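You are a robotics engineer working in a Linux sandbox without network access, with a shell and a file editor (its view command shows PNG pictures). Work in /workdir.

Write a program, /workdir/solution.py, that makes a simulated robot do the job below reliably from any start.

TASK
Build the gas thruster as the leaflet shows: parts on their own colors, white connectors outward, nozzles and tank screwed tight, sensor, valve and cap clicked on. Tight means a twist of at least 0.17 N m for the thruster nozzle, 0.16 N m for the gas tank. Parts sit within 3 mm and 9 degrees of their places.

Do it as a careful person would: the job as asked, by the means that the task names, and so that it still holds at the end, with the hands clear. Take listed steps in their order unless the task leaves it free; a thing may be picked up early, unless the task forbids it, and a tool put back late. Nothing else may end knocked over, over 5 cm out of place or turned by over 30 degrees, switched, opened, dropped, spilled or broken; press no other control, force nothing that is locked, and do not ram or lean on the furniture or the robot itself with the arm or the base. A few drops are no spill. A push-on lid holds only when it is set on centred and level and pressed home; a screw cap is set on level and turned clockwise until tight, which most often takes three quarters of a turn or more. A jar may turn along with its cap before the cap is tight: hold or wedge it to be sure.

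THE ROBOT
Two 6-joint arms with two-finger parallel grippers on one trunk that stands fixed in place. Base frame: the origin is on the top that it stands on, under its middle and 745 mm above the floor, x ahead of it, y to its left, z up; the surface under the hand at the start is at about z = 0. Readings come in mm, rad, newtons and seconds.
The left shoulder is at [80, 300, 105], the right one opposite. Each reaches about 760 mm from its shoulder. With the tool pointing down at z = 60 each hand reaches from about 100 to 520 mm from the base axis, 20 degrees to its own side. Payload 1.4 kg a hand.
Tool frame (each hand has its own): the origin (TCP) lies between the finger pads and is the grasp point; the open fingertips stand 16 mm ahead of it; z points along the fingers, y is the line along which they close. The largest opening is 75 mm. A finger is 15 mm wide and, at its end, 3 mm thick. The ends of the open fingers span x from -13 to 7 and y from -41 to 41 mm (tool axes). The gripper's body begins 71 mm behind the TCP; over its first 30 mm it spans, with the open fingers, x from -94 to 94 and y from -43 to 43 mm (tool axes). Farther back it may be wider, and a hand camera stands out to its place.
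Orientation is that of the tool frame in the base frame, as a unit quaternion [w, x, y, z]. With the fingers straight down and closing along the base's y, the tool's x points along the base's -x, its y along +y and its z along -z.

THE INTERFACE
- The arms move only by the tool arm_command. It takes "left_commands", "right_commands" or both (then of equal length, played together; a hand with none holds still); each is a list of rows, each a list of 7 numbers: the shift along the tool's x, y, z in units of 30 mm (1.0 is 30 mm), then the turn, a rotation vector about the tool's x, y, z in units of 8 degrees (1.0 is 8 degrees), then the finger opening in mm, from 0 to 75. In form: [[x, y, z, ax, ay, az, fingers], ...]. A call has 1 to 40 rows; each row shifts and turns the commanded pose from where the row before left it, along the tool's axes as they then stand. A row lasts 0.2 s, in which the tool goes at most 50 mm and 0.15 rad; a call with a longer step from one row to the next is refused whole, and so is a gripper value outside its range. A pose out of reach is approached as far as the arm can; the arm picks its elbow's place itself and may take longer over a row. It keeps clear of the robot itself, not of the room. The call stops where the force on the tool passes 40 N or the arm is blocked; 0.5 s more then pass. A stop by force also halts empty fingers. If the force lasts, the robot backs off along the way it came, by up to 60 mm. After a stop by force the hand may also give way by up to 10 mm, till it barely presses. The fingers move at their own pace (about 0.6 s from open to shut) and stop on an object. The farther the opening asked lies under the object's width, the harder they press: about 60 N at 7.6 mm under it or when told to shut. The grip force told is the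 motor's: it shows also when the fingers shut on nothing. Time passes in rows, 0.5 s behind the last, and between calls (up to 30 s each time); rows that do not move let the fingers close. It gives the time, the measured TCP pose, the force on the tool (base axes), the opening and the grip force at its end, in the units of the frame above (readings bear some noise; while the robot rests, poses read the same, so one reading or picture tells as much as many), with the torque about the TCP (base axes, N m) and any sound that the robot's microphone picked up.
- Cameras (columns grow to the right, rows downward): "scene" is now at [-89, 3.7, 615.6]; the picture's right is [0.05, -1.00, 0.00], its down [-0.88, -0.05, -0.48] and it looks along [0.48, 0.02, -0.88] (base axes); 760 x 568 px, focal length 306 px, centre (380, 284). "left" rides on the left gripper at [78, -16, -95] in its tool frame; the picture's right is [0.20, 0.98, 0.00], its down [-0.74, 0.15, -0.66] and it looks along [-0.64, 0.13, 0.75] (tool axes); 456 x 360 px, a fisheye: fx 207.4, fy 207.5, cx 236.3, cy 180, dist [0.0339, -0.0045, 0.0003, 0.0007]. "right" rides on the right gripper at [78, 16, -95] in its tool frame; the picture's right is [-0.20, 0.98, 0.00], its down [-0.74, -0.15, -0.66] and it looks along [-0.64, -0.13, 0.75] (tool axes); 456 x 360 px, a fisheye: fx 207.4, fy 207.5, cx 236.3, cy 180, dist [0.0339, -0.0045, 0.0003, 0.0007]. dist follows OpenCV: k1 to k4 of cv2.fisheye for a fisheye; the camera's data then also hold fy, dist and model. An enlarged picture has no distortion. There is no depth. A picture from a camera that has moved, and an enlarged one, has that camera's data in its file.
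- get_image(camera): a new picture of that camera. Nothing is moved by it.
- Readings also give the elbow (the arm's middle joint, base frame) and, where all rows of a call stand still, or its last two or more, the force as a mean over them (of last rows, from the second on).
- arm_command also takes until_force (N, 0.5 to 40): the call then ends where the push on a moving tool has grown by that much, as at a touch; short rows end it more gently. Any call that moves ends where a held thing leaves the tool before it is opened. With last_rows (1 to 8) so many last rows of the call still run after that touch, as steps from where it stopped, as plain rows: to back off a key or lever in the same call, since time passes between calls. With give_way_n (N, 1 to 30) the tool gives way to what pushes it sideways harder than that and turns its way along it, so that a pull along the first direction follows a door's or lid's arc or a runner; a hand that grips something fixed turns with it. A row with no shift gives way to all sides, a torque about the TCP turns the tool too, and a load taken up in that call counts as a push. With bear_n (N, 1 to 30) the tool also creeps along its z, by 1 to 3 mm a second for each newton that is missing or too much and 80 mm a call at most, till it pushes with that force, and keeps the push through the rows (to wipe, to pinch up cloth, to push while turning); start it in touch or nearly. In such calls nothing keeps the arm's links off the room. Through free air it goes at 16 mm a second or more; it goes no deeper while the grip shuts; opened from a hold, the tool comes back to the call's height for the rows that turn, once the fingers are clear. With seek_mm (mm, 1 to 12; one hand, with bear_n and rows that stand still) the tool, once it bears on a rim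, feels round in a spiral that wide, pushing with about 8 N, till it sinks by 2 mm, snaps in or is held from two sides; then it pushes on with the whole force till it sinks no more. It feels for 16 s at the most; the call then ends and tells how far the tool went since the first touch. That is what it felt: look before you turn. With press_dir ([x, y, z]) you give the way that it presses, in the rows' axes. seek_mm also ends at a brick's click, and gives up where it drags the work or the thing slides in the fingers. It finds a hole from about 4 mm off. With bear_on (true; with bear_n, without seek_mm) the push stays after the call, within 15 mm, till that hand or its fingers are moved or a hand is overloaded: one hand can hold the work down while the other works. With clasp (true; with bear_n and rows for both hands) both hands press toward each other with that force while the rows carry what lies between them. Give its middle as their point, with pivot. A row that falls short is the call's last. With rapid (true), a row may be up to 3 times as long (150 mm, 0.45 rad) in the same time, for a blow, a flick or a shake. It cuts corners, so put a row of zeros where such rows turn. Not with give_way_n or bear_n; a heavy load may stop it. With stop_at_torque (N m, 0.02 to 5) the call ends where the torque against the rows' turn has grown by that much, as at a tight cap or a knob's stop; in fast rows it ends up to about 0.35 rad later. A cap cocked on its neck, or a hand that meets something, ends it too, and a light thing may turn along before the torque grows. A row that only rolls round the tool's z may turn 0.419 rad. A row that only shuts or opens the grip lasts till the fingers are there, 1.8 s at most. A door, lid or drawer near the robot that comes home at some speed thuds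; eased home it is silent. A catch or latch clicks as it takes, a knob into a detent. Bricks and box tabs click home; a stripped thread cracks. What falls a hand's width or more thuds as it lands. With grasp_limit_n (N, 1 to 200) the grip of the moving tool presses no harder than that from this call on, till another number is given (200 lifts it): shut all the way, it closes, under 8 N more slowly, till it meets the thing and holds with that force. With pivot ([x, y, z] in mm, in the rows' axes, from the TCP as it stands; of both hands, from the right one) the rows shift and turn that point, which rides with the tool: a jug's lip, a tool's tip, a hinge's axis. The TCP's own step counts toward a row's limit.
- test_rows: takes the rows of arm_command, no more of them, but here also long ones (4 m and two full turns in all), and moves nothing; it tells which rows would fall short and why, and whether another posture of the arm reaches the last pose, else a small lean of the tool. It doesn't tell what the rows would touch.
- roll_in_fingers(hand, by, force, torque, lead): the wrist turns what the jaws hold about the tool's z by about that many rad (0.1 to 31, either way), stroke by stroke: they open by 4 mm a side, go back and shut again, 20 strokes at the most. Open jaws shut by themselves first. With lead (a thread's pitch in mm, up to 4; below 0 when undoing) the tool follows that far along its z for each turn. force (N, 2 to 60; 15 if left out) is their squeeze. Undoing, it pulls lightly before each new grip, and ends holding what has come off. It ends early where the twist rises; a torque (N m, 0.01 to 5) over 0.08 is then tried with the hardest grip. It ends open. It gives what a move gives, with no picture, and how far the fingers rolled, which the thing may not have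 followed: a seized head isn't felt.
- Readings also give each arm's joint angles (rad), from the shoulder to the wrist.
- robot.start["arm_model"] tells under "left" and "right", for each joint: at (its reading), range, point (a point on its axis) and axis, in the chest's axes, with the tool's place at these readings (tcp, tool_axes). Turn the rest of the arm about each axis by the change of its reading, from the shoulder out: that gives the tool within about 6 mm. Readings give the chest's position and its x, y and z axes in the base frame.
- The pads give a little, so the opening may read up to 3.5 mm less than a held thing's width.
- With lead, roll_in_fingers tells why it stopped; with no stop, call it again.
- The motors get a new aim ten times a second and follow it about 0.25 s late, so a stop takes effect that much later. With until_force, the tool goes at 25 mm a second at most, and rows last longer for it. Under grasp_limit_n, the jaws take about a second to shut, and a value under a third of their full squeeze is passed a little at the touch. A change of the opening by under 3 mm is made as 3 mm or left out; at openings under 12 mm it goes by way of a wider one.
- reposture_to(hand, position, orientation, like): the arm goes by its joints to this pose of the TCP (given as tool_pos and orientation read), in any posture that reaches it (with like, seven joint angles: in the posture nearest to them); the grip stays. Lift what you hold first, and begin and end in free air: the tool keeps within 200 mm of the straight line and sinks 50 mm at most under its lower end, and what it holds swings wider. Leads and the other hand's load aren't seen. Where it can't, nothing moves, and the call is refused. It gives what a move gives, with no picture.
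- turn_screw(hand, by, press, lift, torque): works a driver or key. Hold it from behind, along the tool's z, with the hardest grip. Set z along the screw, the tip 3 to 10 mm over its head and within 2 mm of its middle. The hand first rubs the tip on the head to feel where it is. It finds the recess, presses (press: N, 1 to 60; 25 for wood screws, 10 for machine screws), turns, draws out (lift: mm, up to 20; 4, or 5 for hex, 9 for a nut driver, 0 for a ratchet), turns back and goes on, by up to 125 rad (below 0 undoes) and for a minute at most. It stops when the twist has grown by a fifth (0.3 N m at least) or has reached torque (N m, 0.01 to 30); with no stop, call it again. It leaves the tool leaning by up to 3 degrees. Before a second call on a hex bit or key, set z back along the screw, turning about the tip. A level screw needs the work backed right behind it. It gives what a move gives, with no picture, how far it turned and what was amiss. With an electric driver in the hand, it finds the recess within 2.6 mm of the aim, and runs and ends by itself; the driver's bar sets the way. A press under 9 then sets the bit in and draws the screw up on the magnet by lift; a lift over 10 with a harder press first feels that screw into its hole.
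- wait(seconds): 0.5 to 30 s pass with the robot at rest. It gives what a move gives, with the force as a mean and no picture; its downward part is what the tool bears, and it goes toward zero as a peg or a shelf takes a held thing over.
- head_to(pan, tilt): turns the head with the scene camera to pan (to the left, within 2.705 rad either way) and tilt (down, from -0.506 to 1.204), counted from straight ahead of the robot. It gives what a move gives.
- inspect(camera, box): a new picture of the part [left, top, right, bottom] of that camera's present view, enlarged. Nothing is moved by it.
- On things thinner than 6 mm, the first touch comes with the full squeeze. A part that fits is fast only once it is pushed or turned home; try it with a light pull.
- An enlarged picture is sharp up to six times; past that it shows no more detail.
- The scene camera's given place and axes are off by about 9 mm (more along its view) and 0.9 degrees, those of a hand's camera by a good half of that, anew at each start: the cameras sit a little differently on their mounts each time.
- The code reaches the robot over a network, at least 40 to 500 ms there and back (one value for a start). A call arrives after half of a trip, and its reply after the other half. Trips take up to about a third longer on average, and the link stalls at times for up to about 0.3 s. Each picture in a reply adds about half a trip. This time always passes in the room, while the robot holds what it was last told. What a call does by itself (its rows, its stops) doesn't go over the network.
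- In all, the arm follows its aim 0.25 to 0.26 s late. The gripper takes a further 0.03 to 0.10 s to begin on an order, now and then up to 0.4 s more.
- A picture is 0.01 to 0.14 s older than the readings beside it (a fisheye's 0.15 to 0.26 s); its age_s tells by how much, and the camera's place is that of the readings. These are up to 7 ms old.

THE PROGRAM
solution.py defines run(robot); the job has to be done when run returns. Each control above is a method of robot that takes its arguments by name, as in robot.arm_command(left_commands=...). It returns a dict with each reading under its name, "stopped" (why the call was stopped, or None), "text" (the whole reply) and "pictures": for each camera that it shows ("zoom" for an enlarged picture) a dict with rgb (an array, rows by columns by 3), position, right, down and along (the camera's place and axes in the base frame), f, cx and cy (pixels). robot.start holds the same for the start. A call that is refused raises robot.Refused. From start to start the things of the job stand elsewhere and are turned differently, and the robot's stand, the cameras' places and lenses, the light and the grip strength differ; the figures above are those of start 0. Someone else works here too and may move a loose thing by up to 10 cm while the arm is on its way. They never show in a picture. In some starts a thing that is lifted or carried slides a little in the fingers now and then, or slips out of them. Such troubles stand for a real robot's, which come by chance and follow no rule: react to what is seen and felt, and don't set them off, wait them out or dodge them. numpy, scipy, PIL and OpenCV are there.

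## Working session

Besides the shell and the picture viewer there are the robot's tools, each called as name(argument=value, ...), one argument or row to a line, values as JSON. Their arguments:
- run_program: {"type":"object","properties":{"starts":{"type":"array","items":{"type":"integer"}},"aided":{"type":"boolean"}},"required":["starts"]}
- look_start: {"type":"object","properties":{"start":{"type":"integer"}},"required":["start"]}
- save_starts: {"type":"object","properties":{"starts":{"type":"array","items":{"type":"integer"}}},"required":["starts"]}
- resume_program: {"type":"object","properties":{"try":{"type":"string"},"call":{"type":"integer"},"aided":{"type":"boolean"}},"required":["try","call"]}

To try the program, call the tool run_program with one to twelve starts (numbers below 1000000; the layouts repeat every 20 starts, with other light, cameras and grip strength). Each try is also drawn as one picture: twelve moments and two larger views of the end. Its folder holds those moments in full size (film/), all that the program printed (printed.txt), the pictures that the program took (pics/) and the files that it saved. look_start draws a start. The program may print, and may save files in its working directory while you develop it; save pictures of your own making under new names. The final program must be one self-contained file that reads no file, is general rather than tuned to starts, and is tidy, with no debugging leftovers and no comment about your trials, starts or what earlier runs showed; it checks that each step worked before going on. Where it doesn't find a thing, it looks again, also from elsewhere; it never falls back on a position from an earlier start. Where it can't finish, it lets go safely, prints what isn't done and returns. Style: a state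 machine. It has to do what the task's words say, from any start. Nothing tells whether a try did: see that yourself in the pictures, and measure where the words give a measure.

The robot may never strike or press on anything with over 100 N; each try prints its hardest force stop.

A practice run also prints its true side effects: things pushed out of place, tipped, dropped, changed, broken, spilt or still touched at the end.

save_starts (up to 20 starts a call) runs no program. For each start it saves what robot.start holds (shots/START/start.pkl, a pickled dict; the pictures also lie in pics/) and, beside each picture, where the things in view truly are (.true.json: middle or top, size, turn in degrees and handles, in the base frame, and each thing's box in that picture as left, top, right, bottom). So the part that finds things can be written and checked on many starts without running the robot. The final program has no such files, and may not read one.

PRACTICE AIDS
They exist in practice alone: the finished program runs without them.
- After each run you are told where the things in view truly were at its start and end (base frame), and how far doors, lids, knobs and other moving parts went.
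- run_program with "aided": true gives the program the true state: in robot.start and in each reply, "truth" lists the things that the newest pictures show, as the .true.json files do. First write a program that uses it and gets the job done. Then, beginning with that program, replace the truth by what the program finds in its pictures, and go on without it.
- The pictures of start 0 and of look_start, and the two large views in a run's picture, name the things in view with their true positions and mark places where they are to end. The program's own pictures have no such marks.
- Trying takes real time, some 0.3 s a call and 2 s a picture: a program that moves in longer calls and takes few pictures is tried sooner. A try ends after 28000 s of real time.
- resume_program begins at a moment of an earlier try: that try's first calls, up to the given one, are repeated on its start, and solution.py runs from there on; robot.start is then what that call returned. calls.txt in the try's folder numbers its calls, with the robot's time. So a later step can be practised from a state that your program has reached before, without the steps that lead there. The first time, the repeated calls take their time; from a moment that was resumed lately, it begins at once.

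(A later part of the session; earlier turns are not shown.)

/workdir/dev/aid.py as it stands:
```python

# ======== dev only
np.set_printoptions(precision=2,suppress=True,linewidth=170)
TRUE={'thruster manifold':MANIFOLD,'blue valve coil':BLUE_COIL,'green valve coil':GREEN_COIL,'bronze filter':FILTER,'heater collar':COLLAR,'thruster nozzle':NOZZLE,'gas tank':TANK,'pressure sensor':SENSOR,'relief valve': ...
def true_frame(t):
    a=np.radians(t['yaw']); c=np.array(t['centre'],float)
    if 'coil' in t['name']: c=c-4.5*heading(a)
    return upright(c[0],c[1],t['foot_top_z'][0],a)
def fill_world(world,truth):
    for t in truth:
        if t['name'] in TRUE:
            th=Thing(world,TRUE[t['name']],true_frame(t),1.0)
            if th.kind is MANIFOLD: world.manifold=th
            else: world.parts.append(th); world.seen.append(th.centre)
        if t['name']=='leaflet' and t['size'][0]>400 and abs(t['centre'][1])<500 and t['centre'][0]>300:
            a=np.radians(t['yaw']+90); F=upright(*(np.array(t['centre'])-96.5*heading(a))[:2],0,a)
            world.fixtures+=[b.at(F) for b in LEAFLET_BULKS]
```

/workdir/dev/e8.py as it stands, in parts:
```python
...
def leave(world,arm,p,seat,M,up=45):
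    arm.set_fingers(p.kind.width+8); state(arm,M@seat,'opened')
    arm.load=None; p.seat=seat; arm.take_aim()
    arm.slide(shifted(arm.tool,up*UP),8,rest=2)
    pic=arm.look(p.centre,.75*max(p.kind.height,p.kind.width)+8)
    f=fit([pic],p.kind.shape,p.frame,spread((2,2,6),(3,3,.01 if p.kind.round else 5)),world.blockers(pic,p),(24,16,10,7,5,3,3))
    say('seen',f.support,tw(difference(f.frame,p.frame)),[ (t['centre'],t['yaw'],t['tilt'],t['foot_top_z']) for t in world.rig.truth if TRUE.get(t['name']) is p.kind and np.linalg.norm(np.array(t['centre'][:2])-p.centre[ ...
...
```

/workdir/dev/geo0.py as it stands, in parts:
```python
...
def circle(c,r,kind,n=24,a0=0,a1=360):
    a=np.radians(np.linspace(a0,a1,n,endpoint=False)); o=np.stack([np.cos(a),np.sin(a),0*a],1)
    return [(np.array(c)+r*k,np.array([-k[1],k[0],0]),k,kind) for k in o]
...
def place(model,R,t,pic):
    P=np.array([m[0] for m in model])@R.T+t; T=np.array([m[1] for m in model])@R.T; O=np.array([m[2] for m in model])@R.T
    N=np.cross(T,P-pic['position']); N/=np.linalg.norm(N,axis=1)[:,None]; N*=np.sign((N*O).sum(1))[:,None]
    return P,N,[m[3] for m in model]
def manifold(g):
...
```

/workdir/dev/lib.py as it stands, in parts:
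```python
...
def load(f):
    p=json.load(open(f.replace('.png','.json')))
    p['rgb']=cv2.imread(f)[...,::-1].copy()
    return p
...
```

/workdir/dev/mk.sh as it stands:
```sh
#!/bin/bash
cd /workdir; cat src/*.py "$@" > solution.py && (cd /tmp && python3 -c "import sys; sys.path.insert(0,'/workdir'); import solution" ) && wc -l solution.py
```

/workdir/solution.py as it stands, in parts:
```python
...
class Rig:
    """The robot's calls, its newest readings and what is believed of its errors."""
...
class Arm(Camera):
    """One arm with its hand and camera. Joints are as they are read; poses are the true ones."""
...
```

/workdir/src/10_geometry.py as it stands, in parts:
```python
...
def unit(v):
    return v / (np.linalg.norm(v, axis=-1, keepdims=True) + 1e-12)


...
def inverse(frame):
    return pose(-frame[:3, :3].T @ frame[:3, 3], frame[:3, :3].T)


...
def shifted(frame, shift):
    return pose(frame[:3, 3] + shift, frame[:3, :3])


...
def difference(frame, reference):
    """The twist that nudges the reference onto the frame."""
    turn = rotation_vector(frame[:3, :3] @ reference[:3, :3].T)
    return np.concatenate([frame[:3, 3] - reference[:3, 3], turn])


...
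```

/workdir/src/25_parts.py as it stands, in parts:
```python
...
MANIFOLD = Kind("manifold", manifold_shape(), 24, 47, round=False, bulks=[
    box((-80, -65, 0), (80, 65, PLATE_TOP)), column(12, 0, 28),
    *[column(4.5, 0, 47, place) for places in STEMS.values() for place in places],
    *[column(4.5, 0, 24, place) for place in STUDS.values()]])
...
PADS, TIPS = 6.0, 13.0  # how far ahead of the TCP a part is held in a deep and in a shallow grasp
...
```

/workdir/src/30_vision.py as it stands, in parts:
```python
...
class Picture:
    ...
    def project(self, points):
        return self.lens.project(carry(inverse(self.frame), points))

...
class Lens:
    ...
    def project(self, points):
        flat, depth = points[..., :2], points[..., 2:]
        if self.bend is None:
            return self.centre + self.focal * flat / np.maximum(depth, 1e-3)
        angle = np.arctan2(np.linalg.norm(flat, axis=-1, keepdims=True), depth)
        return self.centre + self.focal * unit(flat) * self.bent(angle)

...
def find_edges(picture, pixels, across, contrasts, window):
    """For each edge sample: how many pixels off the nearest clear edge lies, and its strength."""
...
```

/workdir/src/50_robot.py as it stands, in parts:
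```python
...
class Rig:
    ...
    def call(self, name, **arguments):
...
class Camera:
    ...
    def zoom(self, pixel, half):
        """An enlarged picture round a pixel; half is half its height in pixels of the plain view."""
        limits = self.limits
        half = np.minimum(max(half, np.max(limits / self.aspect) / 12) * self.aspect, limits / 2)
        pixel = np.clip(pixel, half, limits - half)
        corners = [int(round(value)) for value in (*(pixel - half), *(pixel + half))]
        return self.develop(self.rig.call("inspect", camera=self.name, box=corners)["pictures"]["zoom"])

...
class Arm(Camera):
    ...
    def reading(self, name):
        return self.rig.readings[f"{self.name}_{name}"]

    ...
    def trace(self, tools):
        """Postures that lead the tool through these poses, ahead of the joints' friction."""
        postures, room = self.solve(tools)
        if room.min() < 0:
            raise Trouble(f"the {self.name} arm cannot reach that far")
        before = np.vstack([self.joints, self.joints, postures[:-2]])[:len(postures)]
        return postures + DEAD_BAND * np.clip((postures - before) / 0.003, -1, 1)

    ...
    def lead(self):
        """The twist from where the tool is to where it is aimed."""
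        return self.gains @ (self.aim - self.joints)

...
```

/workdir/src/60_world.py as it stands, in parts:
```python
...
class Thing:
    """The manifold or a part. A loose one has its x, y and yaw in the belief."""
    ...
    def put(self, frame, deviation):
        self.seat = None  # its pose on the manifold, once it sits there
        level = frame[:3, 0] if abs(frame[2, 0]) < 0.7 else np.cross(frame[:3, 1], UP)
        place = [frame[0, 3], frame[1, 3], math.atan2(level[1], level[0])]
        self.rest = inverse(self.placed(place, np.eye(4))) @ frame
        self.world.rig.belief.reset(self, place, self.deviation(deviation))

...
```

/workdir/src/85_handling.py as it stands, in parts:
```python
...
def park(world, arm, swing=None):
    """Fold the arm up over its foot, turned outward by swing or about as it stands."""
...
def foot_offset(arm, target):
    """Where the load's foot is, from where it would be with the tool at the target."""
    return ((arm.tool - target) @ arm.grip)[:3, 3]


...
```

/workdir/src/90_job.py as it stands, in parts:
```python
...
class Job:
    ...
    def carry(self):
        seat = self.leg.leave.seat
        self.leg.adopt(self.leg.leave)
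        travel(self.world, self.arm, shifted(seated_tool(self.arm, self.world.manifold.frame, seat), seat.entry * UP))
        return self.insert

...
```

```bash
cd /workdir; ls runs | tail -8; d=$(ls -d runs/017* | head -1); ls $d; ls $d/pics | head -20; head -c 1500 $d/calls.txt; du -sh runs; df -h /workdir | tail -1
```

```text
014_start16
014_start7
015_start16
015_start2
015_start7
016_start7
017_start16
017_start7
calls.txt
film
film.png
fr.pkl
log.txt
o_0006.jpg
o_0008.jpg
o_0010.jpg
o_0012.jpg
o_0014.jpg
o_0016.jpg
o_0018.jpg
o_0020.jpg
pics
printed.txt
solution.py
000_left.json
000_left.png
000_right.json
000_right.png
000_scene.json
000_scene.png
007_zoom.json
007_zoom.png
010_zoom.json
010_zoom.png
012_zoom.json
012_zoom.png
015_zoom.json
015_zoom.png
018_zoom.json
018_zoom.png
020_zoom.json
020_zoom.png
023_zoom.json
023_zoom.png
1 0.9 s reposture_to
2 3.0 s arm_command
3 3.9 s reposture_to
4 6.3 s arm_command
5 9.3 s arm_command
6 9.5 s inspect
7 15.9 s arm_command
8 16.2 s inspect
9 18.9 s arm_command
10 19.1 s inspect
11 22.2 s arm_command
12 22.5 s inspect
13 27.4 s arm_command
14 27.6 s inspect
15 30.6 s arm_command
16 30.8 s inspect
17 34.2 s arm_command
18 34.5 s inspect
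19 37.6 s arm_command
20 37.9 s inspect
21 39.6 s arm_command
22 42.2 s arm_command
23 43.1 s arm_command
24 44.1 s arm_command
25 45.0 s arm_command
26 46.0 s arm_command
27 47.1 s arm_command
28 48.1 s arm_command
29 49.0 s arm_command
30 50.0 s arm_command
31 51.0 s arm_command
32 52.0 s arm_command
33 52.9 s arm_command
34 54.1 s arm_command
35 55.0 s arm_command
36 56.0 s arm_command
37 57.0 s arm_command
38 58.0 s arm_command
39 58.9 s arm_command
40 59.9 s arm_command
41 60.9 s arm_command
42 61.9 s arm_command
43 62.8 s arm_command
44 63.8 s arm_command
45 64.7 s arm_command
46 65.7 s arm_command
47 66.7 s arm_command
48 67.6 s arm_command
49 68.6 s arm_command
50 69.6 s arm_command
51 70.5 s arm_command
52 71.5 s arm_command
53 72.5 s arm_command
54 73.5 s arm_command
55 74.4 s arm_command
56 75.3 s arm_command
57 76.3 s arm_command
58 77.2 s arm_command
59 78.4 s arm_command
60 79.4 s arm_command
61 80.3 s arm_command
62 81.3 s arm_command
63 82.3 s arm_command
64 83.3 s arm_command
65 84.2 s arm_command
66 85.2 s arm_command
67 86.2 s arm_command
68 87.1 s arm_command
69 88.1 s arm_command
70 89.0 s arm_command
71 90293M	runs
/dev/vda        252G  1.8G   80G   3% /
```

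View /workdir/start0/pics/000_scene.png

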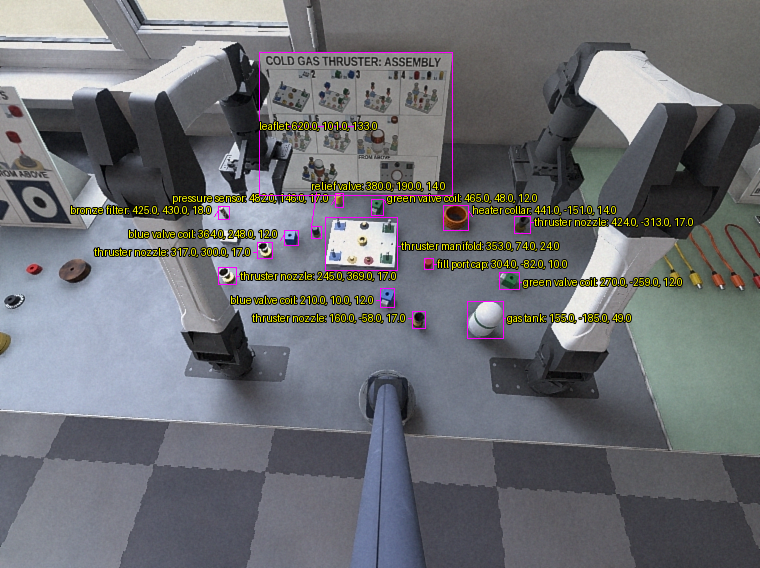

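```bash
cd /workdir; python3 - <<'E'
import json,numpy as np
P=[];L=[]
for s in range(20):
    T=json.load(open(f'shots/{s}/pics/000_scene.true.json'))['things']
    for t in T:
        if t['name']=='leaflet': L.append((s,t['centre'][:2],t['yaw']))
        elif t['name']=='thruster manifold': print(s,'M',t['centre'][:2],t['yaw'],len(T),end=' | ')
        else: P.append((t['name'],*t['centre'][:2],s))
print();print(L)
import collections
print(collections.Counter(p[0] for p in P))
A=np.array([p[1:3] for p in P]); print(A.min(0),A.max(0)); print(np.percentile(A,[1,5,95,99],axis=0))
E
cat > dev/trace.py <<'E'

# ======== dev tracing
import pickle, json, time as _time
np.set_printoptions(precision=2,suppress=True,linewidth=170)
_LOG=open('log.txt','w'); _N=[0]; _RIG=[None]; _DEPTH=[0]
def say(*a):
    r=_RIG[0]; print('[%d %.0fs]'%(_N[0],r.readings['time_s'] if r else 0)+' '*_DEPTH[0],*a,file=_LOG,flush=True)
_call=Rig.call
def _traced(self,name,**k):
    _RIG[0]=self; _N[0]+=1
    r=_call(self,name,**k)
    if 'truth' in r:
        self.truth=r['truth']
        if r.get('pictures'): json.dump(r['truth'],open('t_%04d.json'%_N[0],'w'))
    extra={a:b for a,b in r.items() if not a.startswith(('left','right','chest','head','stopped in')) and 'of its own' not in a and a not in('pictures','truth','text','time_s','stopped')}
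    if r.get('stopped') or extra:
        say('   *',name,{a:b for a,b in k.items() if not a.endswith('commands')},str(r.get('stopped'))[:150],extra)
    self.last=r
    return r
Rig.call=_traced
def _overlay(pic,shape,frame,blockers,tag):
    im=np.clip(pic.rgb,0,255).astype(np.uint8).copy()
    P,N,C,u,st=pic.trace(shape,frame,blockers)
    if len(u):
        off,s=find_edges(pic,u,unit(st),C,3)
        for a,o,k in zip(u,off,s): cv2.circle(im,tuple(np.int32(a)),1,(255,0,255) if abs(o)<1.2 and k>.015 else (0,255,255),-1)
    cv2.putText(im,tag,(3,14),0,.5,(255,255,0),1)
    cv2.imwrite('o_%04d.jpg'%_N[0],im[...,::-1])
_fit=fit
def fit(pics,shape,frame,dev,blockers=(),*a,**k):
    f=_fit(pics,shape,frame,dev,blockers,*a,**k)
    if getattr(fit,'n',-1)!=_N[0] or f.support*min(f.count,60)>fit.last.support*min(fit.last.count,60):
        if pics[0].camera.name!='scene': _overlay(pics[0],shape,f.frame,blockers,'%d s%.2f n%d'%(_N[0],f.support,f.count))
        fit.last=f; fit.n=_N[0]
    return f
def tw(t): return np.r_[t[:3],np.degrees(t[3:])]
def _sn(): return 's%.2f n%d'%(fit.last.support,fit.last.count) if hasattr(fit,'last') else ''
def _wrap(name,after=None,before=None):
    f=globals()[name]
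    def g(*a,**k):
        b=before(*a,**k) if before else None
        _DEPTH[0]+=1
        try: r=f(*a,**k)
        except Trouble as e: _DEPTH[0]-=1; say(name,'FAILED:',e,_sn() if 'check' in name else ''); raise
        _DEPTH[0]-=1
        if after: say(name,*after(r,b,*a,**k))
        return r
    globals()[name]=g
def hs(h): return f'{h.arm.name[0]} tilt{h.grasp.tilt} lev{h.grasp.level} spin{h.grasp.spin}'+(' across' if h.grasp.across else '')+(' slant' if h.grasp.slant else '')+(' tips' if h.grasp.depth!=PADS else '')+(f' stroke{np.degrees(h.stroke):.0f}' if h.stroke else '')+f' at{h.place[:2,3].round()} c{h.cost:.1f}'
def _FT(arm): return 'F',np.array(arm.reading('wrist_force')),'Tz',arm.reading('wrist_torque')[2]
_wrap('check',lambda r,b,world,arm,thing,*a,**k:(arm.name[0],thing.kind.name,_sn(),'moved',tw(difference(thing.frame,b))[[0,1,5]],'local',tw(difference(r,thing.frame))),lambda world,arm,thing,*a,**k:thing.frame)
_wrap('check_load',lambda r,b,arm:(arm.load.kind.name,_sn(),'gap',arm.reading('finger_gap'),'change',tw(difference(arm.grip,b))),lambda arm:arm.grip)
_wrap('check_seat',lambda r,b,*a:(_sn(),tw(r)))
_wrap('close_on',lambda r,b,arm,part,grasp:('gap',arm.reading('finger_gap'),'grip vs plan',tw(difference(arm.grip,inverse(grasp.frame)))[:3]))
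_wrap('sink',lambda r,b,arm,target,bottom,*a,**k:('to',bottom,a,k,'calls',_N[0]-b,'foot',foot_offset(arm,target),'lead',arm.lead[:3],*_FT(arm)),lambda *a,**k:_N[0])
_wrap('stir',lambda r,b,arm,radius:(radius,'moved',(arm.tool-b)[:3,3]),lambda arm,r:arm.tool)
_wrap('comes_off',lambda r,b,arm:(r,(arm.tool-b)[:3,3]),lambda arm:arm.tool)
_wrap('click',lambda r,b,arm:('calls',_N[0]-b),lambda arm:_N[0])
_wrap('tighten',lambda r,b,*a:(r,))
for _n in ('plan_leg','plan_regrip'): _wrap(_n,lambda r,b,*a:('%.1fs'%(_time.process_time()-b),r.part.kind.name,hs(r.take),'->',hs(r.leave),'SEAT' if r.leave.seat else 'STOP'),lambda *a:_time.process_time())
_ease=Arm.ease_to
def _ease_to(self,aim,rest=0):
    b=self.tool; r=_ease(self,aim,rest)
    if rest: say('  ease moved',tw(difference(self.tool,b)),'lead',self.lead[:3],*_FT(self))
    return r
Arm.ease_to=_ease_to
_follow=Arm.follow
def _follow_(self,postures,rest=0,**o):
    b=self.tool; r=_follow(self,postures,rest,**o)
    if o: say('  follow',o,'moved',tw(difference(self.tool,b)),*_FT(self))
    return r
Arm.follow=_follow_
def _state(n):
    f=getattr(Job,n)
    def g(self):
        say('==',n.upper())
        try: return f(self)
        except Trouble as e: say('TROUBLE',e); raise
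    g.__name__=n; setattr(Job,n,g)
for _n,_f in list(vars(Job).items()):
    if callable(_f) and _n not in('run','__init__') and _f.__code__.co_argcount==1 and _f.__code__.co_name==_n: _state(_n)
E
cat > dev/stub.py <<'E'

def tiles(world):
    head=world.rig.head
    for row in (0,1):
        for col in range(4):
            c=head.lens.project(carry(inverse(head.view),[300,0,0]))+((col-1.5)*165,(row-0.5)*120-5)
            head.zoom(c,71)
def survey(world,wanted):
    rig=world.rig
    if world.manifold is None:
        for swing in (1.5,0):
            tiles(world)
            T=rig.call('get_image',camera='scene')['truth']
            if swing==1.5: fill_world(world,T)
            if swing==0: break
            for arm in rig.arms: park(world,arm,swing)
            T=rig.call('get_image',camera='scene')['truth']; _update(world,T)
        world.manifold.put(shifted(world.manifold.frame,(5,-4,0)),8)
        for arm in rig.arms: park(world,arm,0.0)
    _update(world,rig.call('get_image',camera='scene')['truth'])
def _update(world,T):
    M=world.manifold.frame
    for t in T:
        k=TRUE.get(t['name'])
        if k is None: continue
        F=true_frame(t)
        if k is MANIFOLD:
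            say('true manifold off',tw(difference(F,M))[[0,1,5]])
            if np.linalg.norm((F-M)[:3,3])>20: world.manifold.put(F,8)
            continue
        if F[2,3]>8: continue
        same=[p for p in world.parts if p.kind is k and p.seat is None]
        if any(np.linalg.norm((p.centre-t['centre'])[:2])<14 for p in same): continue
        if t['tilt']>20:
            say('LYING',t); continue
        say('new',t['name'],t['centre'])
        others=[np.array(u['centre']) for u in T if u['name']==t['name']]
        gone=[p for p in same if all(np.linalg.norm((p.centre-c)[:2])>14 for c in others) and np.linalg.norm((p.centre-t['centre'])[:2])<125]
        if gone: gone[0].put(F,4)
        else: world.parts.append(Thing(world,k,F,4))
E
dev/mk.sh dev/aid.py dev/trace.py dev/stub.py; rm -f /tmp/log.txt
```

```text
0 M [353.0, 74.0] -91.0 16 | 1 M [408.0, -250.0] 53.0 16 | 2 M [204.0, 79.0] -66.0 16 | 3 M [278.0, -404.0] 163.0 16 | 4 M [280.0, -336.0] -38.0 16 | 5 M [216.0, -169.0] 126.0 16 | 6 M [178.0, 125.0] 47.0 16 | 7 M [400.0, 210.0] 9.0 16 | 8 M [302.0, -285.0] 126.0 16 | 9 M [386.0, -145.0] -42.0 16 | 10 M [228.0, 195.0] 169.0 16 | 11 M [332.0, -96.0] -49.0 16 | 12 M [330.0, 107.0] -179.0 16 | 13 M [481.0, -216.0] 24.0 16 | 14 M [344.0, -141.0] -43.0 16 | 15 M [297.0, -315.0] 4.0 16 | 16 M [384.0, -116.0] -123.0 15 | 17 M [435.0, -131.0] -99.0 16 | 18 M [495.0, -248.0] -136.0 16 | 19 M [432.0, -321.0] 37.0 15 | 
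[(0, [620.0, 101.0], -89.0), (2, [629.0, 170.0], -90.0), (3, [464.0, 580.0], -90.0), (4, [610.0, -10.0], -44.0), (5, [549.0, 61.0], -45.0), (6, [579.0, 103.0], -89.0), (7, [629.0, 170.0], -90.0), (8, [602.0, -6.0], -46.0), (9, [549.0, 58.0], -46.0), (10, [458.0, -77.0], -134.0), (11, [549.0, 59.0], -45.0), (12, [547.0, 98.0], -86.0), (13, [563.0, 26.0], -43.0), (14, [551.0, 40.0], -49.0), (15, [578.0, 32.0], -45.0), (16, [607.0, -1.0], -45.0), (17, [607.0, -1.0], -45.0), (18, [607.0, -1.0], -45.0), (19, [595.0, 5.0], -45.0)]
Counter({'thruster nozzle': 79, 'blue valve coil': 40, 'green valve coil': 40, 'bronze filter': 20, 'gas tank': 20, 'pressure sensor': 20, 'heater collar': 19, 'relief valve': 19, 'fill port cap': 19, 'scorched rotor': 2, 'yellow plug': 1})
[ -28. -635.] [789. 595.]
[[  68.02 -610.2 ]
 [ 134.1  -483.1 ]
 [ 642.2   372.3 ]
 [ 722.98  548.86]]
2032 solution.py
```

run_program(
  starts=[0,12],
  aided=true,
)

```text
start 0: the program ran to its end; ended at 1292 s after 930 calls; force stops 0; side effects: none; picture: runs/018_start0/film.png
truly, at the start (base frame, mm): thruster manifold middle [353.0, 74.0, 24.0], turned -91.0 degrees; blue valve coil middle [364.0, 248.0, 12.0], turned 1.0 degrees; blue valve coil middle [210.0, 10.0, 12.0], turned 163.0 degrees; green valve coil middle [465.0, 48.0, 12.0], turned 161.0 degrees; green valve coil middle [270.0, -259.0, 12.0], turned 58.0 degrees; bronze filter middle [425.0, 430.0, 18.0], turned -13.0 degrees; heater collar middle [441.0, -151.0, 14.0], turned -121.0 degrees; thruster nozzle middle [317.0, 300.0, 17.0], turned -169.0 degrees; thruster nozzle middle [245.0, 369.0, 17.0], turned 15.0 degrees; thruster nozzle middle [160.0, -58.0, 17.0], turned -139.0 degrees; thruster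 nozzle middle [424.0, -313.0, 17.0], turned -108.0 degrees; gas tank middle [155.0, -185.0, 49.0], turned 10.0 degrees; pressure sensor middle [482.0, 146.0, 17.0], turned 150.0 degrees; relief valve middle [380.0, 190.0, 14.0], turned -137.0 degrees; fill port cap middle [304.0, -82.0, 10.0], turned -146.0 degrees; leaflet middle [620.0, 101.0, 133.0], turned -89.0 degrees
truly, at the end (base frame, mm): thruster manifold middle [217.0, 140.0, 24.0], turned 150.0 degrees; blue valve coil middle [254.0, 69.0, 26.0], turned -30.0 degrees; blue valve coil middle [297.0, 145.0, 26.0], turned -34.0 degrees; green valve coil middle [137.0, 134.0, 26.0], turned 154.0 degrees; green valve coil middle [181.0, 210.0, 26.0], turned 154.0 degrees; bronze filter middle [425.0, 430.0, 18.0], turned -13.0 degrees; heater collar middle [441.0, -151.0, 14.0], turned -121.0 degrees; thruster nozzle middle [387.0, 320.0, 17.0], turned 5.0 degrees; thruster nozzle middle [293.0, 148.0, 55.0], turned -149.0 degrees; thruster nozzle middle [160.0, -58.0, 17.0], turned -139.0 degrees; thruster nozzle middle [424.0, -313.0, 17.0], turned -108.0 degrees; gas tank middle [155.0, -185.0, 49.0], turned 10.0 degrees; pressure sensor middle [494.0, 126.0, 17.0], turned -162.0 degrees; relief valve middle [162.0, 10.0, 14.0], turned 118.0 degrees; fill port cap middle [304.0, -82.0, 10.0], turned -146.0 degrees; leaflet middle [620.0, 101.0, 133.0], turned -89.0 degrees
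Trouble: the blue coil jams 23 mm over its seat.
Trouble: the green coil jams 23 mm over its seat.
Trouble: the left arm cannot reach that far.
Trouble: the left arm cannot reach that far.
Trouble: arm_command was refused: row 1 steps farther than a row can; nothing moved.
Trouble: arm_command was refused: row 1 steps farther than a row can; nothing moved.
Trouble: arm_command was refused: row 1 steps farther than a row can; nothing moved.
Trouble: the manifold is not where it was.
Trouble: the manifold is not where it was.
Trouble: the manifold is not where it was.
Trouble: the manifold is not where it was.
Trouble: the manifold is not where it was.
Trouble: the manifold is not where it was.
Trouble: the manifold is not where it was.
Trouble: the manifold is not where it was.
Trouble: the manifold is not where it was.
Not done: nozzle, nozzle, nozzle, nozzle, cap, valve, sensor, filter, tank, collar

start 12: the program ran to its end; ended at 1729 s after 1182 calls; force stops 0; side effects: none; picture: runs/018_start12/film.png
truly, at the start (base frame, mm): thruster manifold middle [330.0, 107.0, 24.0], turned -179.0 degrees; blue valve coil middle [568.0, 372.0, 12.0], turned 143.0 degrees; blue valve coil middle [312.0, 236.0, 12.0], turned 37.0 degrees; green valve coil middle [155.0, -105.0, 12.0], turned 48.0 degrees; green valve coil middle [335.0, -343.0, 12.0], turned 5.0 degrees; bronze filter middle [296.0, 392.0, 18.0], turned 154.0 degrees; heater collar middle [151.0, 42.0, 14.0], turned 75.0 degrees; thruster nozzle middle [322.0, 322.0, 17.0], turned -10.0 degrees; thruster nozzle middle [400.0, 323.0, 17.0], turned 35.0 degrees; thruster nozzle middle [236.0, -162.0, 17.0], turned -103.0 degrees; thruster nozzle middle [360.0, -240.0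, 17.0], turned -88.0 degrees; gas tank middle [278.0, -233.0, 49.0], turned -133.0 degrees; pressure sensor middle [371.0, 412.0, 17.0], turned -85.0 degrees; relief valve middle [204.0, 233.0, 14.0], turned -54.0 degrees; fill port cap middle [408.0, 6.0, 10.0], turned 25.0 degrees; leaflet middle [547.0, 98.0, 133.0], turned -86.0 degrees
truly, at the end (base frame, mm): thruster manifold middle [318.0, 33.0, 24.0], turned 110.0 degrees; blue valve coil middle [381.0, -15.0, 26.0], turned -69.0 degrees; blue valve coil middle [299.0, -45.0, 26.0], turned -68.0 degrees; green valve coil middle [336.0, 110.0, 26.0], turned 110.0 degrees; green valve coil middle [254.0, 81.0, 26.0], turned 105.0 degrees; bronze filter middle [296.0, 392.0, 18.0], turned 154.0 degrees; heater collar middle [171.0, 269.0, 14.0], turned 163.0 degrees; thruster nozzle middle [255.0, 76.0, 55.0], turned -114.0 degrees; thruster nozzle middle [400.0, 323.0, 17.0], turned 35.0 degrees; thruster nozzle middle [236.0, -162.0, 17.0], turned -103.0 degrees; thruster nozzle middle [360.0, -240.0, 17.0], turned -88.0 degrees; gas tank middle [278.0, -233.0, 49.0], turned -133.0 degrees; pressure sensor middle [371.0, 412.0, 17.0], turned -85.0 degrees; relief valve middle [237.0, 266.0, 14.0], turned 51.0 degrees; fill port cap middle [235.0, -122.0, 10.0], turned -131.0 degrees; leaflet middle [524.0, -248.0, 133.0], turned -68.0 degrees
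Trouble: the blue coil jams 23 mm over its seat.
Trouble: the blue coil jams 23 mm over its seat.
Trouble: the blue coil jams 23 mm over its seat.
Trouble: the blue coil is not where it was.
Trouble: the blue coil jams 2 mm over its seat.
Trouble: the blue coil jams 23 mm over its seat.
Trouble: the blue coil jams 2 mm over its seat.
Trouble: the blue coil is not where it was.
Trouble: the left arm fell short.
Trouble: the left arm cannot reach that far.
Trouble: the blue coil or something by it is in the way of the fingers.
Trouble: the left arm cannot reach that far.
Trouble: arm_command was refused: row 1 steps farther than a row can; nothing moved.
Trouble: arm_command was refused: row 1 steps farther than a row can; nothing moved.
Trouble: the manifold is not where it was.
Trouble: the manifold is not where it was.
Trouble: the left arm cannot reach that far.
Trouble: the manifold is not where it was.
Trouble: the left arm cannot reach that far.
Trouble: the manifold is not where it was.
Trouble: the manifold is not where it was.
Trouble: the left arm cannot reach that far.
Trouble: the nozzle has left the fingers.
Trouble: the manifold is not where it was.
Trouble: the manifold is not where it was.
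Trouble: arm_command was refused: row 1 steps farther than a row can; nothing moved.
Not done: nozzle, nozzle, nozzle, nozzle, cap, valve, sensor, filter, tank, collar
```

```bash
cd /workdir; wc -l runs/018_start0/log.txt; head -130 runs/018_start0/log.txt | cut -c1-210
```

```text
548 runs/018_start0/log.txt
[0 0s] == LOOK_ROUND
[13 6s]    * get_image {'camera': 'scene'} None {'taken': ''}
[16 14s]    * get_image {'camera': 'scene'} None {'taken': ''}
[16 14s] true manifold off [0. 0. 0.]
[25 14s]    * get_image {'camera': 'scene'} None {'taken': ''}
[28 23s]    * get_image {'camera': 'scene'} None {'taken': ''}
[28 23s] true manifold off [-5.  4.  0.]
[28 23s] == CHOOSE
[28 23s] plan_leg 1.3s blue coil l tilt0 lev14 spin180 at[214.   9.] c0.6 -> l tilt0 lev14 spin180 at[315. 133.] c2.3 SEAT
[28 23s] == LEARN_ARM
[30 28s] check l manifold s0.97 n419 moved [-6.75  6.13  0.72] local [-0.03 -0.05 -0.04 -0.1  -0.02  0.  ]
[32 34s] check l manifold s0.74 n280 moved [ 1.53  0.73 -1.15] local [-0.   -0.03  0.04 -0.02  0.   -0.02]
[34 36s] check l manifold s0.93 n401 moved [-0.19  0.39  0.74] local [-0.35 -0.23  0.08 -0.06  0.11  0.01]
[36 39s] check l manifold s0.94 n384 moved [-0.42  0.54  0.11] local [-0.32 -0.1  -0.18 -0.03  0.15 -0.08]
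[38 44s] check l manifold s0.74 n306 moved [ 0.16  0.08 -0.13] local [ 0.55  0.43  0.31  0.04 -0.06  0.18]
[40 47s] check l manifold s0.93 n377 moved [-0.26  0.4   0.11] local [-0.3  -0.13  0.29  0.11 -0.03  0.06]
[42 50s] check l manifold s0.97 n415 moved [ 0.21 -0.19 -0.  ] local [ 0.22  0.59 -0.02  0.19 -0.1   0.19]
[44 53s] check l manifold s0.98 n413 moved [ 0.19 -0.06  0.02] local [ 0.49  0.02 -0.01  0.05 -0.    0.16]
[44 53s] == LOOK_ROUND
[46 56s]    * get_image {'camera': 'scene'} None {'taken': ''}
[46 56s] true manifold off [ 0.53 -4.01 -0.42]
[46 56s] == CHOOSE
[46 56s] plan_leg 1.2s blue coil l tilt0 lev14 spin180 at[214.   9.] c0.6 -> l tilt0 lev14 spin180 at[309. 140.] c2.3 SEAT
[46 56s] == FETCH
[48 61s] check l blue coil s0.80 n122 moved [-0.19  0.35  0.06] local [-0.05  0.14 -0.1  -0.45  0.29  0.19]
[55 68s] close_on gap 23.2 grip vs plan [ 0.09 -0.   -0.61]
[58 71s] check_load blue coil s0.52 n53 gap 23.2 change [-0.46  0.09  0.29 -0.01  0.1  -0.24]
[58 71s] == CARRY
[59 75s] == INSERT
[60 75s] check_load blue coil s0.75 n78 gap 23.2 change [-0.03 -0.02 -0.05 -0.02 -0.42 -0.02]
[61 75s] check l manifold s0.92 n182 moved [-0.27  0.29 -0.02] local [-0.16  0.78  0.56 -0.05  0.23 -0.  ]
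[67 81s] sink to 30.5 () {'play': 0.55} calls 5 foot [ 0.27  0.11 30.49] lead [ 0.61  0.68 -1.06] F [-0.4 -0.4  0.3] Tz -0.01
[79 90s] sink to -3.0 (12.0,) {'patience': 0} calls 12 foot [ 0.43 -0.2  -2.1 ] lead [ -0.62   2.08 -11.56] F [ 0.  -1.2  6.5] Tz 0.01
[79 90s] == FASTEN
[82 95s] == VERIFY
[83 95s]  check l manifold s0.87 n281 moved [-0.57  1.23 -0.  ] local [ 0.2  -0.17  0.43 -0.12 -0.14 -0.  ]
[84 95s] check_seat s0.92 n109 [-0.51 -0.31 -0.6  -0.69  1.73 -0.28]
[84 95s] == LOOK_ROUND
[86 99s]    * get_image {'camera': 'scene'} None {'taken': ''}
[86 99s] true manifold off [-0.56 -3.18 -0.5 ]
[86 99s] == CHOOSE
[86 99s] plan_leg 0.9s blue coil l tilt0 lev14 spin0 at[360. 248.] c0.6 -> l tilt0 lev14 spin0 at[398. 139.] c2.8 SEAT
[86 99s] == FETCH
[88 102s] check l blue coil s0.84 n123 moved [-0.07  0.21 -0.08] local [ 0.19  0.15 -0.54 -0.5   0.54 -0.24]
[95 110s] close_on gap 23.2 grip vs plan [-0.2   0.    0.29]
[98 112s] check_load blue coil s0.67 n62 gap 23.2 change [-0.32  0.07  0.59  0.34  1.03  0.67]
[98 112s] == CARRY
[99 117s] == INSERT
[100 117s] check_load blue coil s0.70 n65 gap 23.2 change [ 0.15 -0.13 -0.25 -0.42 -0.3  -0.54]
[101 117s] check l manifold s0.94 n434 moved [-0.13 -0.97 -0.11] local [ 0.21 -0.64  0.34 -0.01 -0.04 -0.04]
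[108 124s] sink to 30.5 () {'play': 0.55} calls 6 foot [-0.59 -1.37 29.49] lead [0.43 0.37 2.68] F [2.  0.6 0.9] Tz 0.01
[114 128s] sink to -3.0 (12.0,) {'patience': 0} calls 6 foot [ 0.47  0.66 22.43] lead [ -0.6   -1.08 -11.78] F [-4.7  2.6  5.4] Tz -0.08
[115 132s] stir 3.0 moved [-0.   -0.89  0.11]
[116 133s] sink to -3.0 (12.0,) {'patience': 0} calls 1 foot [ 0.47 -0.26 22.54] lead [ -0.79  -0.16 -12.  ] F [0.4 0.3 6.3] Tz -0.02
[117 137s] stir 3.0 moved [ 0.1  -0.07 -0.15]
[117 137s] TROUBLE the blue coil jams 23 mm over its seat
[117 137s] == RECOVER
[117 137s] == LIFT_OFF
[118 139s] == INSERT
[119 139s] check_load blue coil s0.58 n53 gap 23.2 change [-0.05 -0.11 -0.11  0.29 -0.6  -0.11]
[120 139s] check l manifold s0.94 n430 moved [ 0.54 -0.32 -0.04] local [-0.02 -0.01  0.45 -0.02 -0.03  0.01]
[122 141s] check_load blue coil s0.57 n53 gap 23.2 change [ 0.32 -0.13  0.06  0.29  1.37  0.22]
[123 141s] check l manifold s0.93 n430 moved [0.34 0.47 0.14] local [ 0.32  0.48  0.2  -0.01 -0.    0.14]
[134 151s] sink to 30.5 () {'play': 0.55} calls 10 foot [ 0.55 -0.09 31.92] lead [-1.22 -0.53 -5.01] F [1.2 0.2 3.9] Tz 0.01
[138 154s] sink to 30.5 () {'patience': 3} calls 4 foot [ 0.45 -0.47 32.53] lead [-2.31  1.01 -5.03] F [-2.5 -0.3  2.6] Tz 0.01
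[139 158s] stir 2.5 moved [ 0.48 -0.24  0.06]
[140 159s] sink to 30.5 () {'patience': 0} calls 1 foot [-0.15 -0.52 27.35] lead [-2.5   1.46  0.24] F [ 8.2 -3.2  0.5] Tz -0.06
[145 163s] sink to -3.0 (12.0,) {'patience': 0} calls 5 foot [-0.19 -0.67 23.05] lead [ -1.59   3.82 -11.7 ] F [-0.3 -0.3  6.2] Tz 0.0
[146 167s] stir 3.0 moved [  0.64   0.39 -13.78]
[153 172s] sink to -3.0 (12.0,) {'patience': 0} calls 7 foot [ 0.72 -0.34 -0.5 ] lead [ -3.44   4.42 -11.88] F [ 3.4 -1.4  7.5] Tz 0.0
[153 172s] == FASTEN
[156 177s] == VERIFY
[157 177s]  check l manifold s0.93 n505 moved [ 0.03 -0.43 -0.08] local [-0.16 -0.05  0.22 -0.03  0.12 -0.01]
[158 177s] check_seat s0.98 n95 [ 0.05 -0.2  -0.69 -0.02 -0.57  0.28]
[158 177s] == LOOK_ROUND
[160 181s]    * get_image {'camera': 'scene'} None {'taken': ''}
[160 181s] true manifold off [-1.51 -1.07 -0.2 ]
[160 181s] == CHOOSE
[160 181s] plan_leg 0.6s green coil r tilt0 lev14 spin180 slant at[ 268. -263.] c3.8 -> r tilt0 lev14 spin180 at[310.  14.] c2.3 SEAT
[160 181s] == LEARN_ARM
[162 185s] check r manifold s0.92 n483 moved [0.02 0.03 0.01] local [-0.01 -0.    0.   -0.02  0.01 -0.  ]
[164 190s] check r manifold s0.86 n423 moved [-0.13 -0.21 -0.01] local [-0.25 -0.21  0.3   0.04  0.11  0.06]
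[166 193s] check r manifold s0.92 n474 moved [ 0.   -0.05  0.01] local [ 0.12  0.19 -0.13  0.04  0.06  0.01]
[168 196s] check r manifold s0.93 n436 moved [-0.12 -0.16 -0.03] local [ 1.15 -0.63 -0.12 -0.15 -0.03 -0.12]
[170 198s] check r manifold s0.84 n391 moved [-0.02  0.04 -0.03] local [-0.18 -0.13 -0.13 -0.04  0.07  0.03]
[172 201s] check r manifold s0.93 n475 moved [-0.01  0.03 -0.01] local [ 0.43  0.23  0.14  0.03 -0.17 -0.11]
[174 205s] check r manifold s0.77 n384 moved [-0.03 -0.03 -0.01] local [ 0.52 -0.82  0.1  -0.05  0.05 -0.36]
[176 208s] check r manifold s0.89 n435 moved [-0.02 -0.01 -0.01] local [-0.22  0.01  0.01 -0.01  0.02 -0.07]
[176 208s] == LOOK_ROUND
[178 211s]    * get_image {'camera': 'scene'} None {'taken': ''}
[178 211s] true manifold off [-1.19 -0.71 -0.12]
[178 211s] == CHOOSE
[178 211s] plan_leg 0.6s green coil r tilt0 lev14 spin180 slant at[ 268. -263.] c3.8 -> r tilt0 lev14 spin180 at[309.  13.] c2.3 SEAT
[178 211s] == FETCH
[180 216s] check r green coil s0.69 n104 moved [ 0.1   0.59 -0.  ] local [-0.04  0.02 -0.72  0.43 -0.5  -0.01]
[183 221s] close_on gap 23.2 grip vs plan [-0.2   0.   -0.32]
[186 224s] check_load green coil s0.82 n85 gap 23.2 change [-0.59  0.19  0.35 -0.34 -1.46  0.51]
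[186 224s] == CARRY
[187 231s] == INSERT
[188 231s] check_load green coil s0.55 n56 gap 23.2 change [ 0.59 -0.03 -0.21  0.03  1.87  0.22]
[189 231s] check r manifold s0.98 n230 moved [-0.06 -0.04 -0.02] local [-0.63 -0.24 -0.08 -0.22  0.19  0.22]
[199 240s] sink to 30.5 () {'play': 0.55} calls 9 foot [ 0.06 -0.14 31.65] lead [-0.21  0.25 -4.98] F [-0.9 -0.8  0.8] Tz -0.02
[203 243s] sink to 30.5 () {'patience': 3} calls 4 foot [-0.27 -0.39 32.81] lead [ 0.84  1.3  -4.95] F [-1.8 -2.4  0.5] Tz -0.02
[204 247s] stir 2.5 moved [ 0.68 -0.26  0.16]
[205 248s] sink to 30.5 () {'patience': 0} calls 1 foot [ 0.26 -0.55 32.72] lead [-0.02  1.88 -4.75] F [0.9 0.1 3.2] Tz 0.01
[206 252s] stir 3.5 moved [-0.31  0.62  0.37]
[207 253s] sink to 30.5 () {'patience': 0} calls 1 foot [-0.26  0.07 33.02] lead [ 0.51  1.18 -4.94] F [1.5 1.  2.5] Tz -0.03
[208 257s] stir 4.5 moved [ 1.41 -0.35 -8.54]
[208 257s] sink to 30.5 () {'patience': 0} calls 0 foot [ 0.98 -0.44 24.48] lead [-0.79  1.43  3.62] F [3.4 4.1 0.6] Tz 0.06
[213 261s] sink to -3.0 (12.0,) {'patience': 0} calls 5 foot [-0.12  0.13 23.41] lead [ -1.69   1.33 -11.72] F [0.4 0.2 5.7] Tz 0.04
[214 265s] stir 3.0 moved [0.04 0.11 0.4 ]
[216 266s] sink to -3.0 (12.0,) {'patience': 0} calls 2 foot [ 0.6  -0.51 23.47] lead [ -2.32   2.23 -12.08] F [-1.6 -1.8  3.6] Tz 0.0
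[217 270s] stir 3.0 moved [-0.04  0.22  0.12]
[217 270s] TROUBLE the green coil jams 23 mm over its seat
[217 270s] == RECOVER
[217 270s] == LIFT_OFF
[218 272s] == INSERT
[219 272s] check_load green coil s0.58 n60 gap 23.2 change [-0.08 -0.01  0.11 -0.    0.01 -0.35]
[220 272s] check r manifold s0.97 n231 moved [-0.03 -0.54  0.1 ] local [-0.17 -0.18 -0.01 -0.11  0.19  0.03]
[231 282s] sink to 30.5 () {'play': 0.55} calls 10 foot [-0.36  0.13 31.79] lead [ 0.82 -0.5  -5.  ] F [-2.3 -2.5  1. ] Tz 0.01
[239 288s] sink to 30.5 () {'patience': 3} calls 8 foot [-0.03 -0.46 32.87] lead [ 0.89  1.64 -5.08] F [0.1 1.2 2.2] Tz 0.0
[240 292s] stir 2.5 moved [-0.43  0.47  0.03]
[241 293s] sink to 30.5 () {'patience': 0} calls 1 foot [-0.19 -0.26 32.82] lead [ 1.4   1.43 -4.91] F [-0.3 -0.4  1.1] Tz -0.02
[242 297s] stir 3.5 moved [ 1.31 -0.16 -9.17]
[242 297s] sink to 30.5 () {'patience': 0} calls 0 foot [ 0.93 -0.64 23.65] lead [0.22 1.5  4.25] F [2.8 2.4 0.7] Tz 0.0
[254 307s] sink to -3.0 (12.0,) {'patience': 0} calls 12 foot [ 0.29 -0.54 -0.57] lead [  0.03   0.92 -12.12] F [1.  2.4 6.2] Tz -0.02
[254 307s] == FASTEN
[257 311s] == VERIFY
[258 311s]  check r manifold s0.92 n352 moved [ 0.03 -0.32 -0.15] local [ 0.24 -0.19 -0.03 -0.12 -0.14 -0.02]
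[259 311s] check_seat s0.81 n84 [ 0.42 -0.04 -0.23 -0.11 -1.23  0.11]
```

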